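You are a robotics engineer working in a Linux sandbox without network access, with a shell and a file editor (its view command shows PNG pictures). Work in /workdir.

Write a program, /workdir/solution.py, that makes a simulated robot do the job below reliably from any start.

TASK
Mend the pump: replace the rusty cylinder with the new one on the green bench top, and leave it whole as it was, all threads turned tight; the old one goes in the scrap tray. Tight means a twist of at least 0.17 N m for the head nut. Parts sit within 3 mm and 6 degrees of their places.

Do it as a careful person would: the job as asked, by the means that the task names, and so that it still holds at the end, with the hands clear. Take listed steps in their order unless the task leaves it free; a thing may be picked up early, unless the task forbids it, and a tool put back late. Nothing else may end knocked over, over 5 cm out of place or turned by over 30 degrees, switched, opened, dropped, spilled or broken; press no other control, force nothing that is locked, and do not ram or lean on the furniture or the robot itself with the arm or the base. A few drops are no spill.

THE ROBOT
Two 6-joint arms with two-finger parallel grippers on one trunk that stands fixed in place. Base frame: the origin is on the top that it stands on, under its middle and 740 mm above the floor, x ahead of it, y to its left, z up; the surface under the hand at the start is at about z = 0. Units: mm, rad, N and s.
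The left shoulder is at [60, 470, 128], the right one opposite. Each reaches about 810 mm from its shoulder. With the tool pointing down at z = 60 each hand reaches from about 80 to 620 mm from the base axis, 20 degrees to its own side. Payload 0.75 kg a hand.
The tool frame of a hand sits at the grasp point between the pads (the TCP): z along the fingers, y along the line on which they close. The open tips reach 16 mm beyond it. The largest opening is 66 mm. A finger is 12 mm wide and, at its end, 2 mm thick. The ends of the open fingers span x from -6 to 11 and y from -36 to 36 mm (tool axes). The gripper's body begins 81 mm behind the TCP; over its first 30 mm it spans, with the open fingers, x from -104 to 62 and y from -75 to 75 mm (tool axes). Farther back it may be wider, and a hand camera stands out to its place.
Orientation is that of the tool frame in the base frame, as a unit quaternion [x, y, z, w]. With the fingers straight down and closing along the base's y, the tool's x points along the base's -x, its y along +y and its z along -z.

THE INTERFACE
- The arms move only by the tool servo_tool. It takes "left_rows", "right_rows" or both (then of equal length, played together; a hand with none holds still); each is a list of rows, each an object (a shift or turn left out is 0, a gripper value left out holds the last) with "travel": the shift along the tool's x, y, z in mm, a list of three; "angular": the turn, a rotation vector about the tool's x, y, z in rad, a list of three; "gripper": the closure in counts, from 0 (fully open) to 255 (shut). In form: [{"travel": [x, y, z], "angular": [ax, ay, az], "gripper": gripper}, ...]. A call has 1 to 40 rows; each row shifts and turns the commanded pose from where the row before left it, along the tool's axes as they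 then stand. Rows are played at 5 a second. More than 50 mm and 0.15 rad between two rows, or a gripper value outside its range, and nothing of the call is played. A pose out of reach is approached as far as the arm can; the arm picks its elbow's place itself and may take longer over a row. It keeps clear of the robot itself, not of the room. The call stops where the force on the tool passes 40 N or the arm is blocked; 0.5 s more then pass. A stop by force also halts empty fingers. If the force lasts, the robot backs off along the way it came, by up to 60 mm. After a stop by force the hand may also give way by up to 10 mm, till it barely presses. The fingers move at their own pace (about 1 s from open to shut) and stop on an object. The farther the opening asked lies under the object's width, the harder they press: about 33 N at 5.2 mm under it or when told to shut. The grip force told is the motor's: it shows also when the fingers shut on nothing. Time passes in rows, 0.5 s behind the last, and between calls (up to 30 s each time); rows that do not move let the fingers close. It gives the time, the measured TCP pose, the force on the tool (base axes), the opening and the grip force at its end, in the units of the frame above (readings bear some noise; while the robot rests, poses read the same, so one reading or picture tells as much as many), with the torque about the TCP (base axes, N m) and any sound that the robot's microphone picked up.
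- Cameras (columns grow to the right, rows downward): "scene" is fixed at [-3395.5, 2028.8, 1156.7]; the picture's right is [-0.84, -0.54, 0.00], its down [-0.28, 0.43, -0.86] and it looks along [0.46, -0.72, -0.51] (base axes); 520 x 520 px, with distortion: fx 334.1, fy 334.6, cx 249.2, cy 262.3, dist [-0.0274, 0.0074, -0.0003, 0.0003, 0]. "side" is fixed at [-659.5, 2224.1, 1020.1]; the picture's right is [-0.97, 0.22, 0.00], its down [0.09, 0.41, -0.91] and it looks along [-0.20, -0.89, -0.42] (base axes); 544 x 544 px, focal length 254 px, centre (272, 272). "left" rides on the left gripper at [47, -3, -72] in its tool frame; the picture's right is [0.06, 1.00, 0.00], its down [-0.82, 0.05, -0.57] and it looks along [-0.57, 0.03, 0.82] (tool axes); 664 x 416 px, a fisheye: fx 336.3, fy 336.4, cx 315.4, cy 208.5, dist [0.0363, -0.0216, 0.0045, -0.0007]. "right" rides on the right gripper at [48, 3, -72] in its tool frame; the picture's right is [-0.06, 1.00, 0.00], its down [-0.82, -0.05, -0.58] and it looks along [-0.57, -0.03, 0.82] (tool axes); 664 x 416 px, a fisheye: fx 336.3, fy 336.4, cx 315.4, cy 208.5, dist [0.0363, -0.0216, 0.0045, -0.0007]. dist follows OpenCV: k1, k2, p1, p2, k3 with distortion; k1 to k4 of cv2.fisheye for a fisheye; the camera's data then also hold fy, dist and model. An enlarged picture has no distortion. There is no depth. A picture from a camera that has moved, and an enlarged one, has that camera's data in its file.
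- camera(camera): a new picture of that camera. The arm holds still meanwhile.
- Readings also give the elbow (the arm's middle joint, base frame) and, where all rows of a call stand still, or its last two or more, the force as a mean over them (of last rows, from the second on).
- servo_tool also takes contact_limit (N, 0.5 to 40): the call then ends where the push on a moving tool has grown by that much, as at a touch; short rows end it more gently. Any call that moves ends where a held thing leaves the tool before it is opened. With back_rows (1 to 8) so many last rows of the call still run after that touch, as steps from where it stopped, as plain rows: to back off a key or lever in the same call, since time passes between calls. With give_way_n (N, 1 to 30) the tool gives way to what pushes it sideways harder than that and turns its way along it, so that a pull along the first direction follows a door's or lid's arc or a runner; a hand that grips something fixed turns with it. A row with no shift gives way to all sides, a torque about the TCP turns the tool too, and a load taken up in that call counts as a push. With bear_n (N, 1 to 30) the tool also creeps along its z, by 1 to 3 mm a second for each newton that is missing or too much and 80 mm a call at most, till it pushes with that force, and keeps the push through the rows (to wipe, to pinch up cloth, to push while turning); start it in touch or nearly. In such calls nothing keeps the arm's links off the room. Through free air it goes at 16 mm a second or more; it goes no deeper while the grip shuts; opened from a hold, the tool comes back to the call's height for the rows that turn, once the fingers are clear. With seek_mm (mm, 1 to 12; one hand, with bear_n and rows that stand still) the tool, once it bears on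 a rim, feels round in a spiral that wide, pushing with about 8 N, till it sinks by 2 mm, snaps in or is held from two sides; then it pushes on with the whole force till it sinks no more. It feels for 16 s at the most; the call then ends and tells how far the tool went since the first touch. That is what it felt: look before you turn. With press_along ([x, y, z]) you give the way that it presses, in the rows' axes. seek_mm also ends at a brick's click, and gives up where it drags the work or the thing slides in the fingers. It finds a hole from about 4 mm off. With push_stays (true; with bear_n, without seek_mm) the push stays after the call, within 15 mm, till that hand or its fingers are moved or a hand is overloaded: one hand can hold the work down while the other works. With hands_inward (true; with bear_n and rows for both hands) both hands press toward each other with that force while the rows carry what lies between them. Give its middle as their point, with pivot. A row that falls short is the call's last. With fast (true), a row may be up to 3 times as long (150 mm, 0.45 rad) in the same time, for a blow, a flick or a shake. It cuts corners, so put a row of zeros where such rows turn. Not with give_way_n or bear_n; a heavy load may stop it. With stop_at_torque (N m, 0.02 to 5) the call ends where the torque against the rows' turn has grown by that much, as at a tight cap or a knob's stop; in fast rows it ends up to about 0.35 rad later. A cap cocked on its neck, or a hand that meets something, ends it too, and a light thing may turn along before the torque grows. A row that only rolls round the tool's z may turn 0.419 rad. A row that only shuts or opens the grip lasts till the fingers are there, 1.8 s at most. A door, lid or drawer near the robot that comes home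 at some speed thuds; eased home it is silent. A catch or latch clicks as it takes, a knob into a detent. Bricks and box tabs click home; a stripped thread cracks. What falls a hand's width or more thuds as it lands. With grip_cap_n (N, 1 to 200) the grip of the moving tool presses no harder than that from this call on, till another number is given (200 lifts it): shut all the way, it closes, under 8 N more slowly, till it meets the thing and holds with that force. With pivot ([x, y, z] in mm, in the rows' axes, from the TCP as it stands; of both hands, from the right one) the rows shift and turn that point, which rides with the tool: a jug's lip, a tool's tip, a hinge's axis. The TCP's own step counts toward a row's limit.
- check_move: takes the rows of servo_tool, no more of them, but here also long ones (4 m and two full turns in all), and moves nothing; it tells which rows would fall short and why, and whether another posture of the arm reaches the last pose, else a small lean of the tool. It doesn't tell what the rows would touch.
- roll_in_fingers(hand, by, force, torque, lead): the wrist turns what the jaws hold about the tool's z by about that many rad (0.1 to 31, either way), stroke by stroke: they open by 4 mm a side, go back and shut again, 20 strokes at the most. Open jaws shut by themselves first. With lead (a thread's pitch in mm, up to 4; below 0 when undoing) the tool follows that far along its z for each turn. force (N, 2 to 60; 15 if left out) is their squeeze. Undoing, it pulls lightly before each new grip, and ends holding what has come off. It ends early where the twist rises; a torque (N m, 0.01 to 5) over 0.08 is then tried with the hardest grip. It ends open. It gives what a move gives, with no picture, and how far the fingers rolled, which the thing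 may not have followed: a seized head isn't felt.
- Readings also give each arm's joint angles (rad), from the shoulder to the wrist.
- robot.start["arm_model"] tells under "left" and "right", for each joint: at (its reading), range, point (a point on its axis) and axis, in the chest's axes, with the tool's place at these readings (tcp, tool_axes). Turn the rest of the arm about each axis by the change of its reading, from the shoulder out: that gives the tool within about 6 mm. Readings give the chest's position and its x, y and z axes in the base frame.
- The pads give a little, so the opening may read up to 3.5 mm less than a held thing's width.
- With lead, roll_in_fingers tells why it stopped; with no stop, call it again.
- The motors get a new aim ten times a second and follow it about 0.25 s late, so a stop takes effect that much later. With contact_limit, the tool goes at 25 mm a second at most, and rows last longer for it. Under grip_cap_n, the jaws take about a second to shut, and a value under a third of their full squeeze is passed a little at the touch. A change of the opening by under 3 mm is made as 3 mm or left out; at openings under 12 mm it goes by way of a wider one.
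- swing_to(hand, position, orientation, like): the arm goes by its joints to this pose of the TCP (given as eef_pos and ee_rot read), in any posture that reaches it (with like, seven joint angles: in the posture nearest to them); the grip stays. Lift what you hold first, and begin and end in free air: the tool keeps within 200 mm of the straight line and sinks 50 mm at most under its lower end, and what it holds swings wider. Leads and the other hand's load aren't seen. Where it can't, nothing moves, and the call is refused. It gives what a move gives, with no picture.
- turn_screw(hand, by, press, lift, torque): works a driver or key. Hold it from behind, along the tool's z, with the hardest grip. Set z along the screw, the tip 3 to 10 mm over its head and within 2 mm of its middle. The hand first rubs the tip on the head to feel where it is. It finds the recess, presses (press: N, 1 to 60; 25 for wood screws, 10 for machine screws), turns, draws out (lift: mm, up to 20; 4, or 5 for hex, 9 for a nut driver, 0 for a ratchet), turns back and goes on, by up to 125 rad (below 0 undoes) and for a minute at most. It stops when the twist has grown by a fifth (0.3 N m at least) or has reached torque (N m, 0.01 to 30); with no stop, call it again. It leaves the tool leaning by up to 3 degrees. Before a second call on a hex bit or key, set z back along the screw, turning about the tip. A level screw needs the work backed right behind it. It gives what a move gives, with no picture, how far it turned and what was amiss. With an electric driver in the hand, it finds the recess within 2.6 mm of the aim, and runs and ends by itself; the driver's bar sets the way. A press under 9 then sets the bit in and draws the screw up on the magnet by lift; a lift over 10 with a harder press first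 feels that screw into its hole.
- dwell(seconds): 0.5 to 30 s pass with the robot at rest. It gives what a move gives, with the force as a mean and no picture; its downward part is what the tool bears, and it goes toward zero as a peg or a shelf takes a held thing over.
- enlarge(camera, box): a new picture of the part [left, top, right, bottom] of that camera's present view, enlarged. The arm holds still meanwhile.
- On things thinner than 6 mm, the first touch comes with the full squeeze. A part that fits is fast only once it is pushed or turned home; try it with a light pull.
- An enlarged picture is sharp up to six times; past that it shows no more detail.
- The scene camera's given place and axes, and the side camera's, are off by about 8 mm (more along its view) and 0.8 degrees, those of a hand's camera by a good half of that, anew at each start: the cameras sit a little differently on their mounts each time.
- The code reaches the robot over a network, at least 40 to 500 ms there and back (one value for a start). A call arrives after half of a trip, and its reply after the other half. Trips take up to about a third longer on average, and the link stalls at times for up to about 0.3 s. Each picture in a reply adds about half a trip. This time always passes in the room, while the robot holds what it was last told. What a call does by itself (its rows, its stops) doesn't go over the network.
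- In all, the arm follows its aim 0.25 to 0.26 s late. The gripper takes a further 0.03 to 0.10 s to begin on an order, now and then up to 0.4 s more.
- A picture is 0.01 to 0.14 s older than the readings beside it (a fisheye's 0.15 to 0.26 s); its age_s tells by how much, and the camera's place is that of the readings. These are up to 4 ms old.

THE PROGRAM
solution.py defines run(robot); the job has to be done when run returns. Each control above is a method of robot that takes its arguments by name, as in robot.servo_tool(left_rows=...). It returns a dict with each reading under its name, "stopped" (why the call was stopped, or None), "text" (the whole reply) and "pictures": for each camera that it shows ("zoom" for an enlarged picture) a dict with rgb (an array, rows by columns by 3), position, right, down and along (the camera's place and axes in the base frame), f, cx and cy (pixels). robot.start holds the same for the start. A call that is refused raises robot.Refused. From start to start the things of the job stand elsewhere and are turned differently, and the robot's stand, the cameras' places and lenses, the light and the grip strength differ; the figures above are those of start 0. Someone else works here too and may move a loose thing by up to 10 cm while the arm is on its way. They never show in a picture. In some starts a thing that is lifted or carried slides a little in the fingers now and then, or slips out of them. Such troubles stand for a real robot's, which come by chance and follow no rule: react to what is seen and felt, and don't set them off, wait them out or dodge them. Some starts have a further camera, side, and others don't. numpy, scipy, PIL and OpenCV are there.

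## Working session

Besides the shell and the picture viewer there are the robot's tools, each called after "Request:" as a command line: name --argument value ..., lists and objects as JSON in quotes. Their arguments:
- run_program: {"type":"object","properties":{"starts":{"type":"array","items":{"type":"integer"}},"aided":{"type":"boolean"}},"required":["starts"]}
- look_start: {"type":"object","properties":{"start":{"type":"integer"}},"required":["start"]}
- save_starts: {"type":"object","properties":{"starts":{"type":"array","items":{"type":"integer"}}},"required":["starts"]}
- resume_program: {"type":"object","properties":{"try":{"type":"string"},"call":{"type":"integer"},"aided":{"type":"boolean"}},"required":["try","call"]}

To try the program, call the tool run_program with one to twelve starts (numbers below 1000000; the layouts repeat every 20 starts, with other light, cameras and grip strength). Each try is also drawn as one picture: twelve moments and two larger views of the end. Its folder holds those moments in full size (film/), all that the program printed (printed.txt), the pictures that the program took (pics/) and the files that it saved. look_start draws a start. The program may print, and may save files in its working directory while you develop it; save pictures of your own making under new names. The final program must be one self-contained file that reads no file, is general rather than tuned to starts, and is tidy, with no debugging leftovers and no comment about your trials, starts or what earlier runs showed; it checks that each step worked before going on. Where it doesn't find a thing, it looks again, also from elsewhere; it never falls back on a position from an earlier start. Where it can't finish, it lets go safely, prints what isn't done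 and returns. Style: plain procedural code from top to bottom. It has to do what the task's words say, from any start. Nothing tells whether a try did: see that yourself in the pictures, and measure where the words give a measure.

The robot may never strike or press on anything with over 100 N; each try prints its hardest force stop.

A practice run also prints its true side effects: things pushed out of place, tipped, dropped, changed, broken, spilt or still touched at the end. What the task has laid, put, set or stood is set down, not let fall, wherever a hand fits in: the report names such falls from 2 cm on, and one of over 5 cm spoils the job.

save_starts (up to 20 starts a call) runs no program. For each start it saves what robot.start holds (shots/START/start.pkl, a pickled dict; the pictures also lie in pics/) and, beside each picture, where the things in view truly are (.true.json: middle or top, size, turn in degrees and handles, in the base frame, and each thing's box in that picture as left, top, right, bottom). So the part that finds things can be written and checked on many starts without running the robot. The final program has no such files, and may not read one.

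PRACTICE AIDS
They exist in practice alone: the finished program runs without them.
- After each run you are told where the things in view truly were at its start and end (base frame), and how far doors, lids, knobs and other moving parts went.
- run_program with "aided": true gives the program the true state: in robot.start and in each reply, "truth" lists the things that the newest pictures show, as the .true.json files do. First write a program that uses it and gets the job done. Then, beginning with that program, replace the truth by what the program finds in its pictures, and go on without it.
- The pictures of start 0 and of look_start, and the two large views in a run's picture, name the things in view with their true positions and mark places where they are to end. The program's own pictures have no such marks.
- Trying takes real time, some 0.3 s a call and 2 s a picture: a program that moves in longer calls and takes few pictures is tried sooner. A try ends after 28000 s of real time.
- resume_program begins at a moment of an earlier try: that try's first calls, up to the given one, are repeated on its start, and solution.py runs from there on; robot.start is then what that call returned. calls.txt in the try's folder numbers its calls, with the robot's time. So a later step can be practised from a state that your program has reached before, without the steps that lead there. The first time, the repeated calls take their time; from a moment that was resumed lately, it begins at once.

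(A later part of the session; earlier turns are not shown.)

```bash
cd /workdir && cat src/e_look.py src/f_survey.py
```

```text
# ---------------------------------------------------------------- looking

HAND_DOUBT = np.array([1.2, 1.2, 1.2, 0.005, 0.005, 0.005])


def snapshot(arm):
    """A new picture, with the camera's pose as the readings give it and with what the hand holds."""
    picture = arm["robot"].camera(camera=arm["name"])["pictures"][arm["name"]]
    picture["open"] = open_pixels(picture, arm["opening"], arm["mount"])
    DEV["arm"] = arm  # DEV
    place_eye(arm, picture)
    return picture


def place_eye(arm, picture):
    tool = tool_pose(arm)
    picture["eye"] = tool @ arm["mount"]
    picture["hand"] = [finger_shape(arm["opening"], tool)]
    if arm["load"]:
        arm["load"]["pose"] = tool @ arm["grip"]
        picture["hand"].append(arm["load"])


def find_mount(arm, picture):
    """Correct the camera's place on the hand by where it sees the open fingers."""
    picture = {**picture, "eye": arm["mount"], "open": np.ones(picture["rgb"].shape[:2])}
    fingers = finger_shape(arm["opening"], np.eye(4))
    steps = grid(span(10, 1), span(10, 1), span(10, 1), 0, 0, 0)
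    found = search(picture, [fingers], [], arm["mount"], [5, 5, 5, 0.008, 0.008, 0.008], steps, blur=2)
    if found["share"] > 0.7:
        arm["mount"] = inv(found["motion"]) @ arm["mount"]
    return found["share"] > 0.7


def landmarks(scene):
    return [shape for shape in scene.values() if shape["fixed"]]


def locate(arm, scene, picture, wide=False):
    """Find the hand's true pose by the pump in its picture; gives whether that worked."""
    screens = [*scene.values(), *picture["hand"]]
    eye = picture["eye"]
    if wide:
        steps = grid(0, 0, 0, span(0.1, 0.007), span(0.1, 0.007), span(0.075, 0.025))
        rough = search(picture, landmarks(scene), screens, eye, HAND_DOUBT * 10, steps, 5, 2)
        eye = inv(rough["motion"]) @ eye
    found = fit({**picture, "eye": eye}, landmarks(scene), screens, eye, HAND_DOUBT * (4 if wide else 1))
    if found["share"] < 0.7 and not wide:
        steps = grid(span(6, 2), span(6, 2), 0, span(0.03, 0.006), span(0.03, 0.006), 0)
        other = search(picture, landmarks(scene), screens, eye, HAND_DOUBT * 2, steps)
        found = other if other["count"] > 1.15 * found["count"] else found
    good = found["share"] > 0.6 and found["count"] > 50
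    before = tool_pose(arm)  # DEV
    if good:
        calibrate(arm, inv(found["motion"]) @ eye @ inv(arm["mount"]))
    place_eye(arm, picture)
    trace("locate", arm, scene, picture, f"{found['share']:.2f} {found['count']} {mm(gap(before, tool_pose(arm)))}")  # DEV
    return good


def look(arm, scene, wide=False):
    picture = snapshot(arm)
    picture["located"] = locate(arm, scene, picture, wide)
    return picture


def whole_pump():
    scene = {"body": pump_body(), "pipe": pipe_shape(upright((0, 0, PIPE_Z), np.pi / 2))}
    for side in (-1, 1):
        y = side * HEAD_Y
        scene["cylinder", side] = cylinder_shape(upright((0, y, CYLINDER_Z)))
        scene["plate", side] = plate_shape(upright((0, y, PLATE_Z)))
        scene["lid", side] = lid_shape(upright((0, y, LID_Z)))
        for end in (-1, 1):
            scene["nut", side, end] = nut_shape(upright((end * STUD_X, y, NUT_Z)))
    for shape in scene.values():
        shape["fixed"] = True
    return scene


def find_pump(arm, scene, picture):
    """Search the whole picture for the pump and tie the arm's frame to it."""
    above = np.array([0, 0, 1e4])
    tops = np.vstack([outline(shape, above) for shape in landmarks(scene)])
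    tops = tops[(tops[:, 2] > NUT_Z - 1) & ~hidden(tops[:, :3], above, scene.values())][::3]
    steps = grid(span(140, 4) + 190, span(200, 4), 0, 0, 0, span(0.18, 0.06))
    best = None
    for step in likely_steps(picture, tops, np.eye(4), steps, 6, 2.5):
        view = {**picture, "eye": inv(nudge(step)) @ picture["eye"]}
        screens = [*scene.values(), finger_shape(arm["opening"], view["eye"] @ inv(arm["mount"]))]
        heads = pose_of((0, arm["side"] * HEAD_Y, NUT_Z))
        tilts = grid(0, 0, span(12, 6), span(0.1, 0.02), span(0.1, 0.02), span(0.03, 0.03))
        found = search(view, landmarks(scene), screens, heads, HAND_DOUBT * 10, tilts, 3, 2.5)
        view["eye"] = inv(found["motion"]) @ view["eye"]
        found = fit(view, landmarks(scene), screens, heads, HAND_DOUBT * 10)
        if best is None or found["count"] > best[0]["count"]:
            best = found, inv(found["motion"]) @ view["eye"]
    found, eye = best
    trace("find pump", arm, scene, {**picture, "eye": eye}, f"{found['share']:.2f} {found['count']}")  # DEV
    if found["share"] < 0.6 or found["count"] < 150:
        return False
    calibrate(arm, eye @ inv(arm["mount"]))
    return True


def spot(picture, scene, shape, steps=None):
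    """Fit a part that stands near where it is thought to be, and keep its pose if the picture bears it out."""
    steps = grid(span(6, 1), span(6, 1), 0, 0, 0, 0) if steps is None else steps
    doubt = [3, 3, 1.5, 0.004, 0.004, 0.03]
    found = search(picture, [shape], [*scene.values(), *picture["hand"]], shape["pose"], doubt, steps)
    good = agrees(found, shape)
    before = shape["pose"]  # DEV
    if good:
        shape["pose"] = found["motion"] @ shape["pose"]
    trace("spot", DEV["arm"], scene, picture, f"{found['share']:.2f} {found['count']} {shape['kind']} {mm(gap(before, shape['pose']))} at {shape['pose'][:3, 3].round(1)}")  # DEV
    return good


def agrees(found, shape):
    return found["share"] > (0.45 if shape["kind"] == "nut" else 0.55) and found["count"] >= 20


def check_grip(arm, scene, picture):
    """Fit the held part in a picture of either hand, and note how it lies in the fingers."""
    load, tool = arm["load"], tool_pose(arm)
    load["pose"] = tool @ arm["grip"]
    tips = tool @ pose_of((0, 0, TIP))
    doubt = [2, 0.7, 1.5, 0.01, 0.015 if load["kind"] == "nut" else 0.04, 0.01]
    screens = [*scene.values(), picture["hand"][0], finger_shape(arm["opening"], tool), load]
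    found = fit(picture, [load], screens, tips, doubt)
    if found["share"] < 0.7:
        steps = grid(span(12, 1), 0, span(10, 1), 0, span(0.3, 0.05), 0)
        other = search(picture, [load], screens, tips, doubt, steps, 5)
        found = other if other["count"] > 1.15 * found["count"] else found
    before = arm["grip"]  # DEV
    if agrees(found, load):
        load["pose"] = found["motion"] @ load["pose"]
        arm["grip"] = inv(tool) @ load["pose"]
    trace("grip", DEV["arm"], scene, picture, f"{found['share']:.2f} {found['count']} {load['kind']} {mm(gap(before, arm['grip']))} at {load['pose'][:3, 3].round(1)} {np.degrees(tilt_of(load['pose'])):.1f}", [load])  # DEV
    return agrees(found, load)


# ---------------------------------------------------------------- the bench

CELL = 5
CELLS = np.stack(np.meshgrid(span(380, CELL) + 60, span(680, CELL), 0, indexing="ij"), -1)[:, :, 0]
HAND_BALLS = np.array([(4, -40, 0, 14), (4, 40, 0, 14), (0, -50, -40, 26), (0, 50, -40, 26), (0, -45, -100, 36),
                       (0, 45, -100, 36), (45, 0, -82, 20), (-78, 0, -110, 32), (-40, 0, -125, 32), (0, 0, -150, 42),
                       (0, 0, -205, 45)])


def colours(picture, points):
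    """The colours at which points show; black where they do not."""
    pixels = project(picture, carry(inv(picture["eye"]), points))
    seen = in_view(picture, pixels)
    column, row = np.moveaxis(np.rint(pixels * seen[..., None]).astype(int), -1, 0)
    return cv2.medianBlur(picture["rgb"], 5)[row, column] * (seen * picture["open"][row, column])[..., None].astype(float)


def map_bench(bench, picture):
    """Mark the cells that show the bare green top."""
    red, green, blue = np.moveaxis(colours(picture, CELLS), -1, 0)
    bench |= (green > 1.15 * red + 4) & (green > 1.03 * blue) & (green > 25)


def gap_to(shape, points):
    local = carry(inv(shape["pose"]), points)
    return np.min([(local @ planes[:, :3].T + planes[:, 3]).max(-1) for planes in shape["solids"]], 0)


def free_around(scene, bench):
    """For each cell the distance to whatever is neither bare top nor a known thing."""
    for shape in scene.values():
        bench |= gap_to(shape, CELLS + (0, 0, 2)) < 22
    whole = cv2.morphologyEx(bench.astype(np.uint8), cv2.MORPH_CLOSE, np.ones((7, 7)))
    return cv2.distanceTransform(np.pad(whole, 1), cv2.DIST_L2, 5)[1:-1, 1:-1] * CELL


def room_at(scene, free, points):
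    """How far points are from all things; what is unknown counts as tall."""
    cells = np.rint((points[..., :2] - CELLS[0, 0, :2]) / CELL).astype(int).clip(0, np.subtract(free.shape, 1))
    return np.min([free[cells[..., 0], cells[..., 1]], *(gap_to(shape, points) for shape in scene.values())], 0)


def hand_room(scene, free, poses):
    """How much room the open hand has at each pose."""
    centres = HAND_BALLS[:, :3] @ poses[:, :3, :3].transpose(0, 2, 1) + poses[:, None, :3, 3]
    return (room_at(scene, free, centres) - HAND_BALLS[:, 3]).min(1)


def see_tray(scene, picture):
    """Look for the red tray; gives whether all of it is in the picture."""
    red, green, blue = np.moveaxis(colours(picture, CELLS + (0, 0, 18)), -1, 0)
    mask = ((red > 1.7 * green + 20) & (red > 1.7 * blue + 20)).astype(np.uint8)
    mask = cv2.morphologyEx(mask, cv2.MORPH_OPEN, np.ones((2, 2)), anchor=(0, 0))
    for contour in cv2.findContours(mask, cv2.RETR_EXTERNAL, cv2.CHAIN_APPROX_NONE)[0]:
        points = CELLS[contour[:, 0, 1], contour[:, 0, 0], :2].astype(np.float32)
        middle, size, angle = cv2.minAreaRect(points)
        if 105 < max(size) < 145 and 85 < min(size) < 125 and cv2.contourArea(points) > 0.8 * size[0] * size[1]:
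            scene["tray"] = tray_shape(upright((*middle, 0), np.radians(angle + 90 * (size[1] > size[0]))))
            say("tray", np.round(middle), np.round(size), round(angle))  # DEV
            return True
    return False


def see_standing(scene, picture, shape, middle=(60, 0), reach=(330, 520)):
    """Search a part of the bench for a part that stands upright."""
    yaws = [0] if shape["kind"] in ("nut", "cylinder") else span(np.pi / 2, 0.09)
    pace = 1.5 if shape["kind"] == "nut" else 3
    steps = grid(middle[0] + span(reach[0], pace), middle[1] + span(reach[1], pace), 0, 0, 0, 0)
    steps = steps[colours(picture, steps[:, :3] + shape["edges"][:, :3].mean(0)).any(1)]
    steps = (steps[:, None] + grid(0, 0, 0, 0, 0, yaw_of(shape["pose"]) + np.array(yaws))).reshape(-1, 6)
    others = [other for other in scene.values() if other is not shape]
    best = None
    for step in likely_steps(picture, shape["edges"][::1 + len(shape["edges"]) // 50], np.eye(4), steps, 6):
        guess = {**shape, "pose": nudge(step)}
        found = fit(picture, [guess], [*others, *picture["hand"]], guess["pose"], [3, 3, 2, 0.004, 0.004, 0.05])
        pose = found["motion"] @ guess["pose"]
        apart = min(gap_to(other, pose[:3, 3] + (0, 0, 5)) for other in others) > min(shape["radius"], 28) - 6
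        whole = found["count"] > 0.5 * len(shape["edges"])
        if apart and whole and found["share"] > 0.6 and (best is None or found["count"] > best[0]["count"]):
            best = found, pose
    if best:
        shape["pose"] = best[1]
        trace("seen", DEV["arm"], scene, picture, f"{best[0]['share']:.2f} {best[0]['count']} {shape['kind']} {best[1][:3, 3].round(1)}", [shape])  # DEV
    return best is not None


def rustiness(scene, pictures, side):
    """How much redder than green the wall of a head's cylinder shows."""
    wall = np.vstack([ring(0, side * HEAD_Y, z, 27.6, 24)[:, :3] for z in range(CYLINDER_Z + 6, PLATE_Z - 8, 6)])
    seen = np.vstack([colours(picture, wall[~hidden(wall, picture["eye"][:3, 3], scene.values())])
                      for picture in pictures])
    seen = seen[seen.any(1)]
    return np.median((seen[:, 0] - seen[:, 1]) / seen.sum(1))


# ---------------------------------------------------------------- getting about

def from_base(arm, pose):
    return nudge(arm["calibration"][:6]) @ pose


def heading(arm, pose):
    """The yaw of a pose, counted without a jump through all that the wrist can turn to."""
    return (yaw_of(pose) + arm["side"] + np.pi) % (2 * np.pi) - np.pi - arm["side"]


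def route(arm, start, end, height):
    """Poses that lead up to a height, across and down again."""
    up, over = (shifted(pose, z=max(0, height - pose[2, 3])) for pose in (start, end))
    if norm(end[:2, 3] - start[:2, 3]) < 20 and norm(gap(start, end)[3:]) < 0.2:
        return [end]
    half = stepped(up, np.r_[(over - up)[:3, 3], 0, 0, heading(arm, end) - heading(arm, start)] / 2)
    return [pose for pose, before in zip((up, half, over, end), (start, up, half, over)) if norm(pose - before) > 0.01]


def travel(arm, pose, height=250, pace=35, gripper=None):
    return move(arm, *route(arm, tool_pose(arm), pose, height), pace=pace, gripper=gripper)


def settle(arm, pose, within=0.6):
    for _ in range(3):
        miss = gap(tool_pose(arm), pose)
        if norm(miss[:2]) < within and abs(miss[2]) < 1.5 * within and norm(miss[3:]) < 0.008:
            break
        move(arm, pose, pace=5)


def stand_by(arm):
    """Take the hand up and out to its own side."""
    travel(arm, from_base(arm, hand_at((230, arm["side"] * 340, 320), -arm["side"] * 0.6)), pace=45)


def survey(arm, scene):
    """Learn where the camera sits on the hand and the hand against the pump, and picture this side of the bench."""
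    side = arm["side"]
    mounted = find_mount(arm, arm["robot"].start["pictures"][arm["name"]])
    for x, y, yaw in ((150, 190, 1.57), (170, 130, 1.2), (220, 200, 1.57), (130, 90, 0)):
        move(arm, hand_at((x, side * y, 325), -side * yaw), pace=45)
        picture = snapshot(arm)
        mounted = mounted or find_mount(arm, picture)
        place_eye(arm, picture)
        if mounted and find_pump(arm, scene, picture):
            break
    else:
        raise Trouble(f"the {arm['name']} hand does not find the pump")
    pictures = []
    for x, y, z, yaw in ((0, 170, 290, 1.57), (-10, 130, 290, 0.8), (-25, 110, 300, 0)):
        move(arm, hand_at((x, side * y, z), -side * yaw), pace=45)
        pictures.append(look(arm, scene, wide=True))
    for x, y, yaw in ((60, 250, 0), (220, 200, 0), (230, 340, 0.6)):
        move(arm, from_base(arm, hand_at((x, side * y, 320), -side * yaw)), pace=45)
        pictures.append(look(arm, scene))
    return pictures
```

```bash
cd /workdir && cat src/g_handle.py src/h_steps.py src/y_dev.py dev/e8.py
```

```text
# ---------------------------------------------------------------- handling parts

SAFE_Z = 222
PAD_X = 3.5


def pinch(shape, lean=0):
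    """The tool's pose on a part, in the part's axes; a nut lies on the axis of the wrist."""
    return hand_at((0, 0, shape["pinch"]), 0, lean) @ pose_of((0 if shape["kind"] == "nut" else -PAD_X, 0, -TIP))


def with_load(arm, pose):
    return pose @ inv(arm["grip"])


def carry_height(arm):
    """The height of the tool at which its load passes over the pump."""
    lowest = -LEG if arm["load"]["kind"] == "pipe" else 0
    return SAFE_Z - lowest + inv(arm["grip"])[2, 3]


def unsettle(arm):
    arm["aim doubt"] = np.maximum(arm["aim doubt"], 0.008)


def close_in(arm, scene, name, lean=0):
    """Bring the open fingers down round a part, looking on the way; gives whether it was still there."""
    shape = scene[name]
    opening = counts(shape["width"] + 24)
    for height in (80, 28):
        travel(arm, shifted(shape["pose"] @ pinch(shape, lean), z=height), gripper=opening)
        picture = look(arm, scene)
        if not shape["fixed"] and not spot(picture, scene, shape):
            return False
    target = shape["pose"] @ pinch(shape, lean)
    move(arm, shifted(target, z=24), shifted(target, z=4), pace=8)
    settle(arm, shifted(target, z=4))
    move(arm, target, pace=3, free=shape["pose"][2, 3] > 50)
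    say("close in", name, mm(gap(target, tool_pose(arm))))  # DEV
    return True


def grab(arm, scene, name):
    """Shut the fingers on a part; gives whether they stopped at its width."""
    shape, tool = scene[name], tool_pose(arm)
    set_fingers(arm, 0)
    say("grab", name, arm["opening"], mm(gap(tool, tool_pose(arm))))  # DEV
    if abs(arm["opening"] - shape["width"]) > 1.3:
        set_fingers(arm, shape["width"] + 20)
        return False
    del scene[name]
    shape["fixed"] = False
    grip = inv(tool_pose(arm)) @ shape["pose"]
    grip[1, 3] = 0
    arm["load"], arm["grip"] = shape, grip
    unsettle(arm)
    return True


def let_go(arm, scene, name):
    shape = arm["load"]
    shape["pose"] = tool_pose(arm) @ arm["grip"]
    scene[name], arm["load"] = shape, None
    set_fingers(arm, shape["width"] + 16)
    unsettle(arm)


def press_to(arm, pose, beyond, pace=2.5):
    """Lower the load to a pose and aim a little beyond; gives by how much it stays short."""
    target = with_load(arm, pose)
    move(arm, shifted(target, z=-beyond), pace=pace, free=False)
    say("   press", mm(gap(target, tool_pose(arm))), slack(arm))  # DEV
    return (tool_pose(arm) @ arm["grip"])[2, 3] - pose[2, 3]


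def relax(arm):
    """Stop pressing."""
    move(arm, tool_pose(arm), free=False)


def free_place(arm, scene, bench):
    """A pose on the bench for the held part, near the pump, with room for the hand."""
    free, load = free_around(scene, bench), arm["load"]
    places = CELLS[::3, ::3].reshape(-1, 3)
    shoulder = carry(from_base(arm, np.eye(4)), arm["points"][0])
    places = places[np.abs(norm((places - shoulder)[:, :2], axis=1) - 360) < 140]
    room = room_at(scene, free, places + (0, 0, 5)) - load["radius"]
    places, room = places[room > 22], room[room > 22]
    here, options = tool_pose(arm), []
    for yaw in span(2.4, 0.4) - arm["side"]:
        poses = np.tile(with_load(arm, upright((0, 0, 0), yaw)), (len(places), 1, 1))
        poses[:, :3, 3] += places
        least = np.minimum(room, hand_room(scene, free, poses))
        costs = norm((places - here[:3, 3])[:, :2], axis=1) - 8 * least.clip(max=35) + 15 * abs(yaw - heading(arm, here))
        options += [(cost, *place, yaw) for cost, place in zip(costs[least > 12], places[least > 12])]
    for _, x, y, z, yaw in sorted(options)[:200]:
        pose = upright((x, y, z), yaw)
        if joint_path(arm, route(arm, here, with_load(arm, pose), carry_height(arm)), 45):
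            return pose
    raise Trouble("there is no free place on the bench")


def set_down(arm, scene, name, pose):
    """Carry the held part to a pose on the bench or in the tray, and leave it there."""
    travel(arm, with_load(arm, shifted(pose, z=35)), carry_height(arm), pace=25)
    check_grip(arm, scene, look(arm, scene))
    move(arm, with_load(arm, shifted(pose, z=7)), pace=6)
    for depth in (2, 5, 8):
        if press_to(arm, pose, depth) + depth > 1.5:
            break
    relax(arm)
    let_go(arm, scene, name)
    move(arm, shifted(tool_pose(arm), z=30), shifted(tool_pose(arm), z=70), pace=12)
    picture = look(arm, scene)
    spot(picture, scene, scene[name])
    truth(picture, name)  # DEV


def lift_off(arm, scene, height):
    """Raise the held part straight up, to a height of its origin."""
    pose = tool_pose(arm) @ arm["grip"]
    move(arm, with_load(arm, shifted(pose, z=6)), pace=2.5)
    move(arm, with_load(arm, shifted(pose, z=height - pose[2, 3])), pace=6)
    picture = look(arm, scene)
    check_grip(arm, scene, picture)
    truth(picture, arm["load"]["kind"])  # DEV


def put_on(arm, scene, seat, entry, beyond=3):
    """Lower the held part onto its seat; its origin is at the height entry when it meets what guides it."""
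    above = shifted(seat, z=entry - seat[2, 3])
    for attempt in range(5):
        for height in (20, 5):
            move(arm, with_load(arm, shifted(above, z=height)), pace=6)
            picture = look(arm, scene)
            check_grip(arm, scene, picture)
        settle(arm, with_load(arm, shifted(above, z=4)), 0.4)
        say("  above", mm(gap(with_load(arm, shifted(above, z=4)), tool_pose(arm))))  # DEV
        press_to(arm, shifted(above, z=-3), 1, pace=1.5)
        picture = look(arm, scene)
        check_grip(arm, scene, picture)
        truth(picture, arm["load"]["kind"])  # DEV
        if arm["load"]["pose"][2, 3] < entry - 1.5 and tilt_of(arm["load"]["pose"]) < 0.04:
            break
    else:
        raise Trouble(f"the {arm['load']['kind']} does not go on")
    short = press_to(arm, seat, beyond, pace=3)
    say("seated", arm["load"]["kind"], round(short, 1))  # DEV
    return short


# ---------------------------------------------------------------- the steps

STROKE = 3.8
PIPE_LEAN = 0.25


def rolls(angle, pace=0.41):
    """Rows that turn the wrist alone, anticlockwise seen from above."""
    count = int(abs(angle) / pace) + 1
    return [{"angular": [0, 0, -angle / count]}] * count


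def turn_wrist(arm, rows, **options):
    """Play rows that only roll and grip; gives whether they were not stopped."""
    reply = arm["robot"].servo_tool(**{arm["name"] + "_rows": rows}, **options)
    note_readings(arm, reply)
    arm["aim"] = arm["aim"] - np.eye(6)[5] * sum(row["angular"][2] for row in rows if "angular" in row)
    if reply["stopped"]:
        forget_aim(arm)
    return not reply["stopped"]


def first_yaw(arm):
    """Where an undoing stroke begins; the strokes keep the hand's bracket away from the trunk."""
    return -STROKE / 2 - 0.37 * arm["side"]


def park_pipe(arm, scene, side):
    """Pull the pipe out of both ports and hang it across the nuts of the good head."""
    scene["pipe"]["pose"] = upright((0, 0, PIPE_Z), side * np.pi / 2)
    close_in(arm, scene, "pipe", PIPE_LEAN)
    if not grab(arm, scene, "pipe"):
        raise Trouble("the pipe is not gripped")
    lift_off(arm, scene, SAFE_Z + LEG - 6)
    rest = upright((0, -side * HEAD_Y, NUT_Z + NUT_H + 5))
    move(arm, with_load(arm, shifted(arm["load"]["pose"], y=-side * 50)))
    travel(arm, with_load(arm, shifted(rest, z=12)), carry_height(arm) - 6, pace=20)
    check_grip(arm, scene, look(arm, scene))
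    press_to(arm, rest, 2.5)
    relax(arm)
    let_go(arm, scene, "pipe")
    move(arm, shifted(tool_pose(arm), z=50), pace=12)
    picture = look(arm, scene)
    spot(picture, scene, scene["pipe"])
    truth(picture, "pipe")  # DEV


def undo_nut(arm, scene, name):
    """Unscrew a nut and end holding it above its stud."""
    nut = scene[name]
    seat = nut["pose"][:3, 3]
    nut["pose"] = upright(seat, first_yaw(arm))
    close_in(arm, scene, name)
    nut["fixed"] = False
    ajar = counts(nut["width"] + 10)
    for strokes in (11, 3, 3):
        for _ in range(strokes):
            turn_wrist(arm, [{"gripper": 255}, *rolls(STROKE), {}, {"gripper": ajar}, *rolls(-STROKE)])
        nut["pose"] = upright(seat + (0, 0, THREAD), -arm["side"] * np.pi / 2)
        move(arm, nut["pose"] @ pinch(nut), pace=20)
        look(arm, scene)
        settle(arm, nut["pose"] @ pinch(nut))
        if not grab(arm, scene, name):
            raise Trouble("a nut is not gripped")
        held = tool_pose(arm)
        move(arm, shifted(held, z=5), pace=2, free=False)
        say("  pull", mm(gap(held, tool_pose(arm))), slack(arm))  # DEV
        if tool_pose(arm)[2, 3] > held[2, 3] + 2.5:
            lift_off(arm, scene, SAFE_Z)
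            return
        relax(arm)
        let_go(arm, scene, name)
        move(arm, upright(seat, first_yaw(arm)) @ pinch(nut), pace=20)
    raise Trouble("a nut does not come off")


def fetch(arm, scene, name, lean=0):
    if not (close_in(arm, scene, name, lean) and grab(arm, scene, name)):
        raise Trouble(f"{name} is not gripped")
    lift_off(arm, scene, max(STUD_TOP + 12, 0) if scene_height(arm) > 50 else 30)


def scene_height(arm):
    return arm["load"]["pose"][2, 3]


def plan_cylinder(arms, scene, bench, side):
    """Choose the hand, its lean and its yaws with which the new cylinder gets from the bench onto the piston."""
    free = free_around(scene, bench)
    new, options = scene["new"], []
    others = {name: shape for name, shape in scene.items() if shape is not new}
    yaws = span(np.pi, np.pi / 12)
    for arm in arms:
        for lean in (0, 0.2, 0.35, 0.5, 0.6):
            grip, here = pinch(new, lean), tool_pose(arm)
            seat = upright((0, side * HEAD_Y, CYLINDER_Z), -arm["side"] * 0.6 * (lean > 0))
            way = [pose @ grip for pose in (*cylinder_way(arm, seat), shifted(seat, y=-8 * arm["side"], z=68), seat)]
            poses = [upright(new["pose"][:3, 3], yaw) for yaw in yaws]
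            rooms = hand_room(others, free, np.array(poses) @ grip)
            for room, pose in sorted(zip(rooms, poses), key=lambda o: 5 * abs(heading(arm, o[1]) + arm["side"]) - min(o[0], 35)):
                height = SAFE_Z + grip[2, 3]
                if joint_path(arm, route(arm, here, pose @ grip, 250) + route(arm, pose @ grip, way[0], height) + way[1:], 45):
                    options.append((min(room, 20) - 30 * lean - 5 * (arm["side"] != side), arm, lean, pose, seat))
                    say("  option", arm["name"], lean, round(room), round(np.degrees(yaw_of(pose))))  # DEV
                    break
    if not options:
        raise Trouble("no hand reaches both the new cylinder and its place")
    return max(options, key=lambda option: option[0])[1:]


def cylinder_way(arm, seat):
    """A cylinder comes down beside the studs and passes between them, with the fingers above their tops."""
    beside = shifted(seat, y=arm["side"] * 75)
    return [shifted(beside, z=SAFE_Z - CYLINDER_Z), shifted(beside, z=68), shifted(seat, z=68)]


def fit_cylinder(arms, scene, bench, side):
    arm, lean, pose, seat = plan_cylinder(arms, scene, bench, side)
    scene["new"]["pose"] = pose
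    for other in arms:
        if other is not arm:
            stand_by(other)
    fetch(arm, scene, "new", lean)
    way = cylinder_way(arm, seat)
    travel(arm, with_load(arm, way[0]), carry_height(arm), pace=25)
    for pose in way[1:]:
        check_grip(arm, scene, look(arm, scene))
        move(arm, with_load(arm, pose), pace=12)
    put_on(arm, scene, seat, PISTON_TOP - 4)
    relax(arm)
    let_go(arm, scene, ("cylinder", side))
    move(arm, shifted(tool_pose(arm), z=70), pace=10)
    picture = look(arm, scene)
    spot(picture, scene, scene["cylinder", side])
    truth(picture, "cylinder")  # DEV
    move(arm, shifted(tool_pose(arm), y=arm["side"] * 75, z=45))
    if arm["side"] != side:
        stand_by(arm)


def fit_slab(arm, scene, name, seat):
    fetch(arm, scene, name)
    travel(arm, with_load(arm, shifted(seat, z=SAFE_Z - seat[2, 3])), carry_height(arm), pace=20)
    put_on(arm, scene, seat, STUD_TOP - 1)
    relax(arm)
    let_go(arm, scene, name)
    move(arm, shifted(tool_pose(arm), z=70), pace=10)
    picture = look(arm, scene)
    spot(picture, scene, scene[name])
    truth(picture, name)  # DEV


def start_job(robot):
    scene, bench = whole_pump(), np.zeros(CELLS.shape[:2], bool)
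    arms = [new_arm(robot, name) for name in ("left", "right")]
    for arm in arms:
        stand_by(arm)
    pictures = [picture for arm in arms for picture in survey(arm, scene)]
    set_origin(arms[0])  # DEV
    new = cylinder_shape(np.eye(4))
    for picture in pictures:
        map_bench(bench, picture)
    rust = {side: rustiness(scene, pictures, side) for side in (-1, 1)}
    say("rust", rust)  # DEV
    side = max(rust, key=rust.get)
    if not any(see_tray(scene, picture) for picture in pictures):
        raise Trouble("the tray is not found")
    if not any(see_standing(scene, picture, new) for picture in pictures[::-1]):
        raise Trouble("the new cylinder is not found")
    scene["new"] = new
    truth(pictures[-1], "cylinder", "tray")  # DEV
    return scene, bench, arms[::side], side


def strip_head(scene, bench, arms, side):
    near, far = arms
    park_pipe(far, scene, side)
    stand_by(far)
    for end in (-1, 1):
        undo_nut(near, scene, ("nut", side, end))
        set_down(near, scene, ("nut", side, end), free_place(near, scene, bench))
    for kind in ("lid", "plate"):
        fetch(near, scene, (kind, side))
        set_down(near, scene, (kind, side), free_place(near, scene, bench))
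    fetch(near, scene, ("cylinder", side))
    tray = scene.pop("tray")
    place = tray["pose"][:3, 3] + (0, 0, 4)
    poses = [upright(place, yaw) for yaw in span(1.6, 0.4) - near["side"]]
    rooms = hand_room(scene, free_around(scene, bench), np.array([with_load(near, pose) for pose in poses]))
    set_down(near, scene, "old", poses[rooms.argmax()])
    scene["tray"] = tray


# ---------------------------------------------------------------- dev harness
import pickle, time, copy, traceback
np.set_printoptions(suppress=True, precision=2, linewidth=200)
LOG = []
DEV = {"calls": 0, "pics": 0, "clock": 0}


def mm(step):
    return f"{np.round(step[:3], 1)} {np.degrees(step[3:]).round(1)}"


def say(*a):
    print(f"[{DEV['calls']} p{DEV['pics']}]", *a)


def trace(kind, arm, scene, picture, text, extra=()):
    if kind != "locate" or float(text.split()[0]) < 0.7 or DEV.get("loud"):
        say("  ", kind, arm["name"], text)
    LOG.append({"kind": kind, "hand": arm["name"], "pic": picture.get("id"), "call": DEV["calls"], "text": text,
                "eye": picture["eye"].copy(), "mount": arm["mount"], "opening": arm["opening"], "joints": arm["joints"],
                "cam": {k: v for k, v in picture.items() if k in ("f", "fy", "cx", "cy", "dist", "model")},
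                "scene": {k: dict(v) for k, v in scene.items()}, "held": [dict(v) for v in picture["hand"]],
                "extra": [dict(v) for v in extra], "truth": picture.get("truth")})


class Spy:
    def __init__(self, robot):
        self.robot, self.start, self.Refused = robot, robot.start, robot.Refused

    def __getattr__(self, name):
        def call(**k):
            r = getattr(self.robot, name)(**k)
            DEV["calls"] += 1
            for c in r["pictures"].values():
                DEV["pics"] += 1
                c["id"] = DEV["pics"]
                c["truth"] = r.get("truth")
            odd = [l for l in r["text"].split("\n") if not l.startswith(("clock", "left_", "right_", "chest", "stops so far", "left joints", "right joints", "truth"))]
            if name not in ("camera", "enlarge") and (odd or r["stopped"]):
                say("  !", name, r["stopped"], odd)
            LOG.append({"kind": "call", "name": name, "call": DEV["calls"], "args": k,
                        "reply": {a: b for a, b in r.items() if a not in ("pictures", "text")}})
            return r
        return call


def checkpoint(name, state):
    def strip(o):
        if isinstance(o, Spy):
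            return "ROBOT"
        return None
    with open(f"ck_{name}.pkl", "wb") as f:
        p = pickle.Pickler(f)
        p.persistent_id = strip
        p.dump((state, DEV.get("origin")))
    say("CHECKPOINT", name)


def restore(path, robot):
    with open(path, "rb") as f:
        p = pickle.Unpickler(f)
        p.persistent_load = lambda i: robot
        state, DEV["origin"] = p.load()
        return state


ALIAS = {"nut": ["head nut"], "lid": ["head gasket", "head cover"], "plate": ["valve plate", "outlet valve"], "pipe": ["copper pipe"],
         "cylinder": ["cylinder", "rusty cylinder"], "old": ["rusty cylinder"], "new": ["cylinder"], "tray": ["scrap tray"]}


def set_origin(arm):
    o = -arm["calibration"][:2]
    DEV["origin"] = np.array([round((o[0] - 25) / 50) * 50 + 25, round((o[1] - 30) / 50) * 50 + 30, 0])
    say("origin", DEV["origin"], o)


def truth(picture, *names):
    t = picture.get("truth") or []
    if isinstance(t, dict):
        t = t.get("things", [])
    names = [m for n in names for m in ALIAS[n if isinstance(n, str) else n[0]]]
    o = DEV.get("origin", np.zeros(3))
    t = [x for x in t if x["name"] in names and (abs(x["centre"][1] - o[1] + 95) > 2 or x["name"] == "copper pipe" or x["centre"][2] < 60)]
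    if t:
        say("   truth", "; ".join(f"{x['name']} {np.subtract(x['centre'], o).astype(int)} {x['yaw']:.0f}/{x['tilt']}" for x in t))


def slack(arm):
    return f"F {arm['force']} slack {((arm['aim'] - arm['joints']) * 1000).round().astype(int)} open {arm['opening']}"


def run(robot):
    try:
        main(Spy(robot))
    except BaseException:
        traceback.print_exc(file=__import__("sys").stdout)
    LOG.append({"kind": "end", "pics": DEV["pics"]})
    pickle.dump(LOG, open("log.pkl", "wb"))
def main(robot):
    state = scene, bench, arms, side = start_job(robot)
    checkpoint("survey", state)
    strip_head(*state)
    checkpoint("bare", state)
    fit_cylinder(arms, scene, bench, side)
    checkpoint("cyl", state)
    fit_slab(arms[0], scene, ("plate", side), upright((0, side * HEAD_Y, PLATE_Z)))
    checkpoint("plate", state)
    fit_slab(arms[0], scene, ("lid", side), upright((0, side * HEAD_Y, LID_Z)))
    checkpoint("lid", state)
```

```bash
cd /workdir && cat last.sh; cut -c1-220 runs/012_start1/printed.txt; ls runs/012_start1
```

```text
#!/bin/bash
# usage: last.sh [grep -v pattern]
d=$(ls -d /workdir/runs/* | tail -1); echo $d; grep -v "${1:-locate}" $d/printed.txt | cut -c1-230 | sed "s/('head nut', //g"
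[4 p1]    find pump left 0.81 557
[18 p8]    find pump right 0.81 607
[30 p14] origin [125  30   0] [128.31  32.37]
[30 p14] rust {-1: np.float64(-0.012552301255230125), 1: np.float64(0.20524267399267399)}
[30 p14] tray [ 82. 285.] [120. 105.] 90
[30 p14]    seen right 1.00 96 cylinder [  53.9 -249.6    2.1]
[30 p14]    truth cylinder [  54 -249   25] 48/0; rusty cylinder [  0  95 125] -90/0
[30 p14] CHECKPOINT survey
[39 p16] close in pipe [0.2 0.4 1. ] [ 0.3 -0.   0.1]
[40 p16] grab pipe 8.9 [-0.2  0.   0. ] [0.  0.1 0. ]
[43 p17]    grip right 0.75 49 pipe [ 0.7 -0.1  2. ] [-0.1 -0.5 -0.1] at [  0.5   0.1 267.7] 1.1
[43 p17]    truth copper pipe [  0   1 247] -90/1
[46 p18]    grip right 0.92 66 pipe [-0.2 -0.   0.3] [-0.4  1.   0.3] at [ -0.2 -95.  221.3] 1.0
[47 p18]    press [ 1.2 -0.9  0.2] [ 0.2 -0.1 -0.1] F [0.8 6.  4.5] slack [ 2  5  2  1 -4  1] open 8.9
[51 p19]    spot right 0.93 56 pipe [ 0.9  0.2 -0.1] [-0.   0.   0.2] at [  2.1 -96.1 209.1]
[51 p19]    truth copper pipe [  1 -96 189] -180/0
[60 p21] close in ('nut', 1, -1) [ 0.3 -0.3 -1.2] [-0.1 -0.   0. ]
[75 p22] grab ('nut', 1, -1) 22.9 [0. 0. 0.] [0. 0. 0.]
[76 p22]   pull [0.4 0.5 5.1] [ 0.2 -0.1 -0. ] F [ 0.7 -2.7  1.2] slack [ 0 -1  1  2 -4  0] open 22.9
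[79 p23]    grip left 0.84 47 nut [-0.6 -0.1  1.1] [ 0.1  0.4 -0. ] at [-38.5  95.2 221.8] 0.7
[79 p23]    truth head nut [-38  96 233] 122/0; head nut [ 39  95 194] -90/0
[81 p24]    grip left 0.71 40 nut [-0.2  0.   0.1] [ 0. -0. -0.] at [160.2  99.1  35.6] 0.6
[83 p24]    press [-1.3 -0.3 -1.2] [-0.1  0.1 -0.1] F [ 1.4 -0.2  3.8] slack [-2  3 -1 -2 -1  1] open 22.9
[84 p24]    press [-1.2 -0.7 -1.2] [-0.1 -0.1 -0.2] F [-2.4  4.7  4.2] slack [-4  8  2  2 -8 -1] open 22.9
[88 p25]    spot left 0.96 54 nut [ 0.4  0.6 -0.6] [ 0.  0. -0.] at [159.5  98.9  -1.8]
[88 p25]    truth head nut [158 100  10] 178/0; head nut [ 39  95 194] -90/0
[95 p27] close in ('nut', 1, 1) [0.2 0.3 0.4] [0.1 0.1 0.1]
[110 p28] grab ('nut', 1, 1) 22.9 [0.4 0.1 0. ] [ 0.1 -0.2 -0. ]
[111 p28]   pull [0.2 0.2 4.9] [-0.  -0.1  0. ] F [ 1.6 -1.7  0. ] slack [ 0  1 -2  1  2  0] open 22.9
[114 p29]    grip left 0.82 46 nut [-0.5  0.   1.2] [-0.1  0.   0. ] at [ 39.2  93.5 221.7] 0.2
[114 p29]    truth head nut [158 100  10] 178/0; head nut [ 39  94 233] 123/0
[116 p30]    grip left 0.68 38 nut [-0.1 -0.   0.1] [0.1 0.1 0. ] at [173.7 174.5  37.2] 0.4
[118 p30]    press [ 0.8 -0.4 -0.8] [ 0.1  0.1 -0.1] F [0.2 0.7 5.8] slack [ 1 -1  7  0 -9  2] open 22.9
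[119 p30]    press [ 0.1 -0.5 -1.1] [ 0.  -0.   0.1] F [-0.1  0.8 12.9] slack [ -1   7   6   1 -13  -2] open 22.9
[123 p31]    spot left 0.89 50 nut [ 0.1  0.6 -0.7] [ 0. -0.  0.] at [175.2 175.   -1.7]
[123 p31]    truth head nut [158 100  10] 178/0; head nut [175 176  10] 133/0
[132 p33] close in ('lid', 1) [-0.2  0.5 -0.6] [ 0.2 -0.1 -0.3]
[133 p33] grab ('lid', 1) 57.7 [ 0.1 -0.5  0.6] [-0.1 -0.  -0. ]
[136 p34]    grip left 0.91 163 lid [ 0.5  0.  -0.2] [ 0.1 -0.   0.2] at [ -1.1  94.7 202.6] 0.6
[136 p34]    truth head gasket [ -1  95 205] -90/1; head cover [ -1  94 221] -90/1
[138 p35]    grip left 0.92 165 lid [-0.1 -0.  -0. ] [-0. -0. -0.] at [159.2  -6.3  35.5] 0.4
[140 p35]    press [ 0.4  0.2 -0.9] [ 0.1  0.  -0. ] F [ 2.8 -2.7  1.7] slack [ 0  0  4  1 -6  1] open 57.7
[141 p35]    press [ 0.4 -0.7  0.1] [-0.2 -0.  -0.4] F [0.4 0.3 1.7] slack [  0   7   7  -1 -11   8] open 57.7
[145 p36]    spot left 0.89 158 lid [-0.3 -0.6 -0.5] [-0.   0.2 -0.1] at [160.1  -6.4  -0.4]
[145 p36]    truth head gasket [161  -5   2] -33/0; head cover [161  -5  18] -33/0
[151 p38] close in ('plate', 1) [ 0.3  0.3 -1.2] [ 0.1 -0.1 -0. ]
[152 p38] grab ('plate', 1) 55.5 [-0.   0.1  0.3] [0.1 0.  0. ]
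[155 p39]    grip left 0.92 99 plate [-0.3  0.1 -0. ] [-0.1 -0.1  0. ] at [ -0.2  96.4 204.8] 0.6
[155 p39]    truth valve plate [  0  97 209] -90/0; outlet valve [  0  96 216] -90/0
[157 p40]    grip left 0.96 105 plate [-0.1  0.   0.1] [-0.1  0.   0. ] at [232.6 263.6  35. ] 0.9
[159 p40]    press [ 0.7 -0.3 -0.8] [-0.  -0.1  0.1] F [-1.2  1.3  1.3] slack [ 0  2  3  1 -2 -3] open 55.5
[160 p40]    press [ 0.9 -0.3 -0.5] [-0.1 -0.3  0.2] F [-1.8  1.5  9.9] slack [ 0 11  3  2 -8 -5] open 55.5
[164 p41]    spot left 0.97 107 plate [-0.4 -0.3  0.4] [-0.1  0.1 -0.1] at [235.6 264.4  -0.1]
[164 p41]    truth valve plate [235 264   4] 121/0; outlet valve [235 264  11] 121/0
[173 p43] close in ('cylinder', 1) [0.4 0.3 0.1] [ 0.1 -0.1  0. ]
[174 p43] grab ('cylinder', 1) 54.8 [ 0.7  0.1 -0. ] [ 0.  -0.   0.1]
[177 p44]    grip left 0.58 56 cylinder [-0.6  0.   0.3] [-0.1  0.  -0. ] at [  0.3  96.4 204.8] 0.4
[177 p44]    truth cylinder [  54 -249   25] 48/0; rusty cylinder [  0  96 229] -90/0
[179 p45]    grip left 0.58 56 cylinder [0.  0.1 0. ] [-0.2  0.1  0. ] at [ 81.9 282.2  39.8] 0.8
[181 p45]    press [ 0.2 -1.3  0.5] [-0.1 -0.1 -0. ] F [-1.  -0.7 10.5] slack [-3  5  6 -1 -9 -2] open 54.8
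[185 p46]    spot left 0.58 56 cylinder [ 0.4 -0.5  0.3] [-0. -0.  0.] at [ 83.1 283.2   4.8]
[185 p46]    truth rusty cylinder [ 82 283  29] -147/0
[185 p46] CHECKPOINT bare
[185 p46]   option right 0.6 35 30
[188 p47]    spot right 0.46 26 cylinder [0. 0. 0.] [0. 0. 0.] at [  53.9 -249.6    2.1]
Traceback (most recent call last):
  File "solution.py", line 1336, in run
    main(Spy(robot))
    ~~~~^^^^^^^^^^^^
  File "solution.py", line 1237, in main
    fit_cylinder(arms, scene, bench, side)
    ~~~~~~~~~~~~^^^^^^^^^^^^^^^^^^^^^^^^^^
  File "solution.py", line 1161, in fit_cylinder
    fetch(arm, scene, "new", lean)
    ~~~~~^^^^^^^^^^^^^^^^^^^^^^^^^
  File "solution.py", line 1117, in fetch
    raise Trouble(f"{name} is not gripped")
<run_path>.Trouble: new is not gripped
calls.txt
ck_bare.pkl
ck_survey.pkl
film
film.png
log.pkl
pics
printed.txt
solution.py
```

```bash
cd /workdir && cat dev/view.py dev/meas.py; cat mont.py
```

```text
"""usage: view.py run out cols scale spec...   spec = picid[:x0,y0,x1,y1][:raw]  (pictures shown rotated by 180)"""
import sys,glob,os,pickle; sys.path.insert(0,'/workdir')
import numpy as np,cv2
from PIL import Image
import solution as S
np.set_printoptions(suppress=True,precision=2,linewidth=200)
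def rundir(run):
    return run if os.path.isdir(run) else sorted(glob.glob(f'/workdir/runs/{run}*'))[0]
def getlog(run): return pickle.load(open(rundir(run)+'/log.pkl','rb'))
def picfiles(run):
    fs=sorted(glob.glob(rundir(run)+'/pics/*.png'),key=lambda f:int(os.path.basename(f).split('_')[0]))
    n=[d for d in getlog(run) if d['kind']=='end']
    return fs[-n[0]['pics']:] if n else [f for f in fs if not os.path.basename(f).startswith('000')]
def getpic(run,i,L=None,k=-1):
    L=L or getlog(run);ds=[d for d in L if d.get('pic')==i]
    rgb=np.array(Image.open(picfiles(run)[i-1]).convert('RGB'))
    if not ds: return {'rgb':rgb},None
    d=ds[k];p={**d['cam'],'rgb':rgb,'eye':d['eye'],'hand':d['held'],'id':i}
    if d['cam'].get('model')=='fisheye': p['open']=S.open_pixels(p,d['opening'],d['mount'])
    return p,d
def draw(p,d,scale=2,box=None,raw=False,pts=(),label=''):
    im=p['rgb'];H,W=im.shape[:2];x0,y0,x1,y1=box or (0,0,W,H)
    im=cv2.resize(im[y0:y1,x0:x1],None,fx=scale,fy=scale,interpolation=cv2.INTER_CUBIC)
    sets=list(pts)
    if d and not raw:
        scr=[*d['scene'].values(),*d['held']]
        for shapes,col in((list(d['scene'].values()),(0,255,0)),(d['held'],(0,200,255)),(d['extra'],(255,0,255))):
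            if shapes: sets.append((S.visible_edges(p,shapes,scr if col!=(255,0,255) else scr+d['extra'])[:,:3],col))
        sets.append((S.visible_edges(p,d['held'][:1],[])[:,:3],(0,200,255)))
    for P,col in sets:
        if len(P)==0: continue
        for u,v in S.project(p,S.carry(S.inv(p['eye']),np.atleast_2d(P))):
            if abs(u)<3000 and abs(v)<3000: cv2.circle(im,(int(((u-x0+.5)*scale-.5)*16),int(((v-y0+.5)*scale-.5)*16)),14,col,-1,cv2.LINE_AA,4)
    im=np.ascontiguousarray(im[::-1,::-1])
    cv2.putText(im,label,(4,14),0,.45,(255,255,0))
    return im
def tile(ims,cols,out):
    h=max(i.shape[0] for i in ims);w=max(i.shape[1] for i in ims)
    W=np.zeros((h*((len(ims)+cols-1)//cols),w*cols,3),np.uint8)
    for k,i in enumerate(ims): W[k//cols*h:k//cols*h+i.shape[0],k%cols*w:k%cols*w+i.shape[1]]=i
    Image.fromarray(W).save('/workdir/v/'+out)
if __name__=='__main__':
    run,out,cols,scale=sys.argv[1:5];L=getlog(run);ims=[];box0=None;raw0=False
    for spec in sys.argv[5:]:
        if spec.startswith('box='): box0=tuple(map(int,spec[4:].split(',')));continue
        if spec=='raw': raw0=True;continue
        a=spec.split(':');box=box0;raw=raw0 or 'raw' in a
        for q in a[1:]:
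            if ',' in q: box=tuple(map(int,q.split(',')))
        ids=range(int(a[0].split('-')[0]),int(a[0].split('-')[-1])+1)
        for i in ids:
            p,d=getpic(run,i,L);ims.append(draw(p,d,float(scale),box,raw,label=f"p{i} {d['kind']+' '+d['text'][:12] if d else ''}"))
    tile(ims,int(cols),out)
from view import *
import json
from scipy.optimize import least_squares
def campose(f):
    c=json.load(open(f[:-4]+'.json'));M=np.eye(4);M[:3,:3]=S.Rotation.from_matrix(np.array([c['right'],c['down'],c['along']]).T).as_matrix();M[:3,3]=c['position'];return c,M
def zoompic(run,i,L):
    """zoom picture i, posed by the located picture i-1"""
    fs=picfiles(run);p,d=getpic(run,i-1,L);c0,M0=campose(fs[i-2]);c,M=campose(fs[i-1])
    return {'rgb':np.array(Image.open(fs[i-1]).convert('RGB')),'f':c['f'],'cx':c['cx'],'cy':c['cy'],'eye':p['eye']@S.inv(M0)@M,'hand':d['held']},d
def solve(views,fun,x0,reaches=(8,5,3,2,2),free=True):
    """views: (picture, key); fun(x,key)->(shapes,screens)"""
    x=np.array(x0,float);n=len(x);steps=np.zeros((len(views),6))
    for reach in reaches:
        obs=[]
        for k,(p,key) in enumerate(views):
            eye=p['eye']@S.nudge(steps[k]);shapes,screens=fun(x,key)
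            E=np.vstack([S.outline(s,eye[:3,3]) for s in shapes]);B=S.inv(eye)
            px,al=S.edge_pixels(p,S.carry(B,E[:,:3]),E[:,3:]@B[:3,:3].T)
            ac,miss,found=S.nearest_edges(p,px,al,reach)
            ok=found&S.in_view(p,px)&~S.hidden(E[:,:3],eye[:3,3],screens+p['hand'])
            obs.append((ok,ac[ok],(px*ac).sum(1)[ok]+miss[ok]))
        def res(v):
            out=[]
            for k,((p,key),(ok,ac,t)) in enumerate(zip(views,obs)):
                st=v[n+6*k:n+6*k+6];eye=p['eye']@S.nudge(st)
                E=np.vstack([S.outline(s,eye[:3,3]) for s in fun(v[:n],key)[0]])[ok]
                out+= [(S.project(p,S.carry(S.inv(eye),E[:,:3]))*ac).sum(1)-t, st/np.array([1,1,1,.005,.005,.005])*(0.5 if free else 100)]
            return np.concatenate(out+[(v[:n]-x0)*0.05])
        r=least_squares(res,np.r_[x,steps.ravel()],loss='soft_l1',f_scale=reach/5,max_nfev=8,x_scale=np.r_[np.ones(n),np.tile([1,1,1,.005,.005,.005],len(views))])
        x,steps=r.x[:n],r.x[n:].reshape(-1,6)
    for k,(p,key) in enumerate(views): p['eye']=p['eye']@S.nudge(steps[k])
    return x,steps
import sys
from PIL import Image, ImageDraw
def mont(files,out,cols=2,rot=False,scale=1.0):
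    ims=[Image.open(f).convert('RGB') for f in files]
    if rot: ims=[i.rotate(180) for i in ims]
    if scale!=1: ims=[i.resize((int(i.width*scale),int(i.height*scale)),Image.LANCZOS) for i in ims]
    w=max(i.width for i in ims);h=max(i.height for i in ims)
    W=Image.new('RGB',(w*cols,h*((len(ims)+cols-1)//cols)))
    for k,i in enumerate(ims):
        W.paste(i,((k%cols)*w,(k//cols)*h))
        ImageDraw.Draw(W).text(((k%cols)*w+3,(k//cols)*h+3),files[k].split('/')[-1],fill=(255,255,0))
    W.save(out)
if __name__=='__main__':
    a=sys.argv[1:]
    mont(a[4:],a[0],int(a[1]),a[2]=='r',float(a[3]))
```

```bash
cd /workdir && python3 dev/view.py 012 a.png 2 1 47 47:raw 44 45
```

```text
(no output)
```

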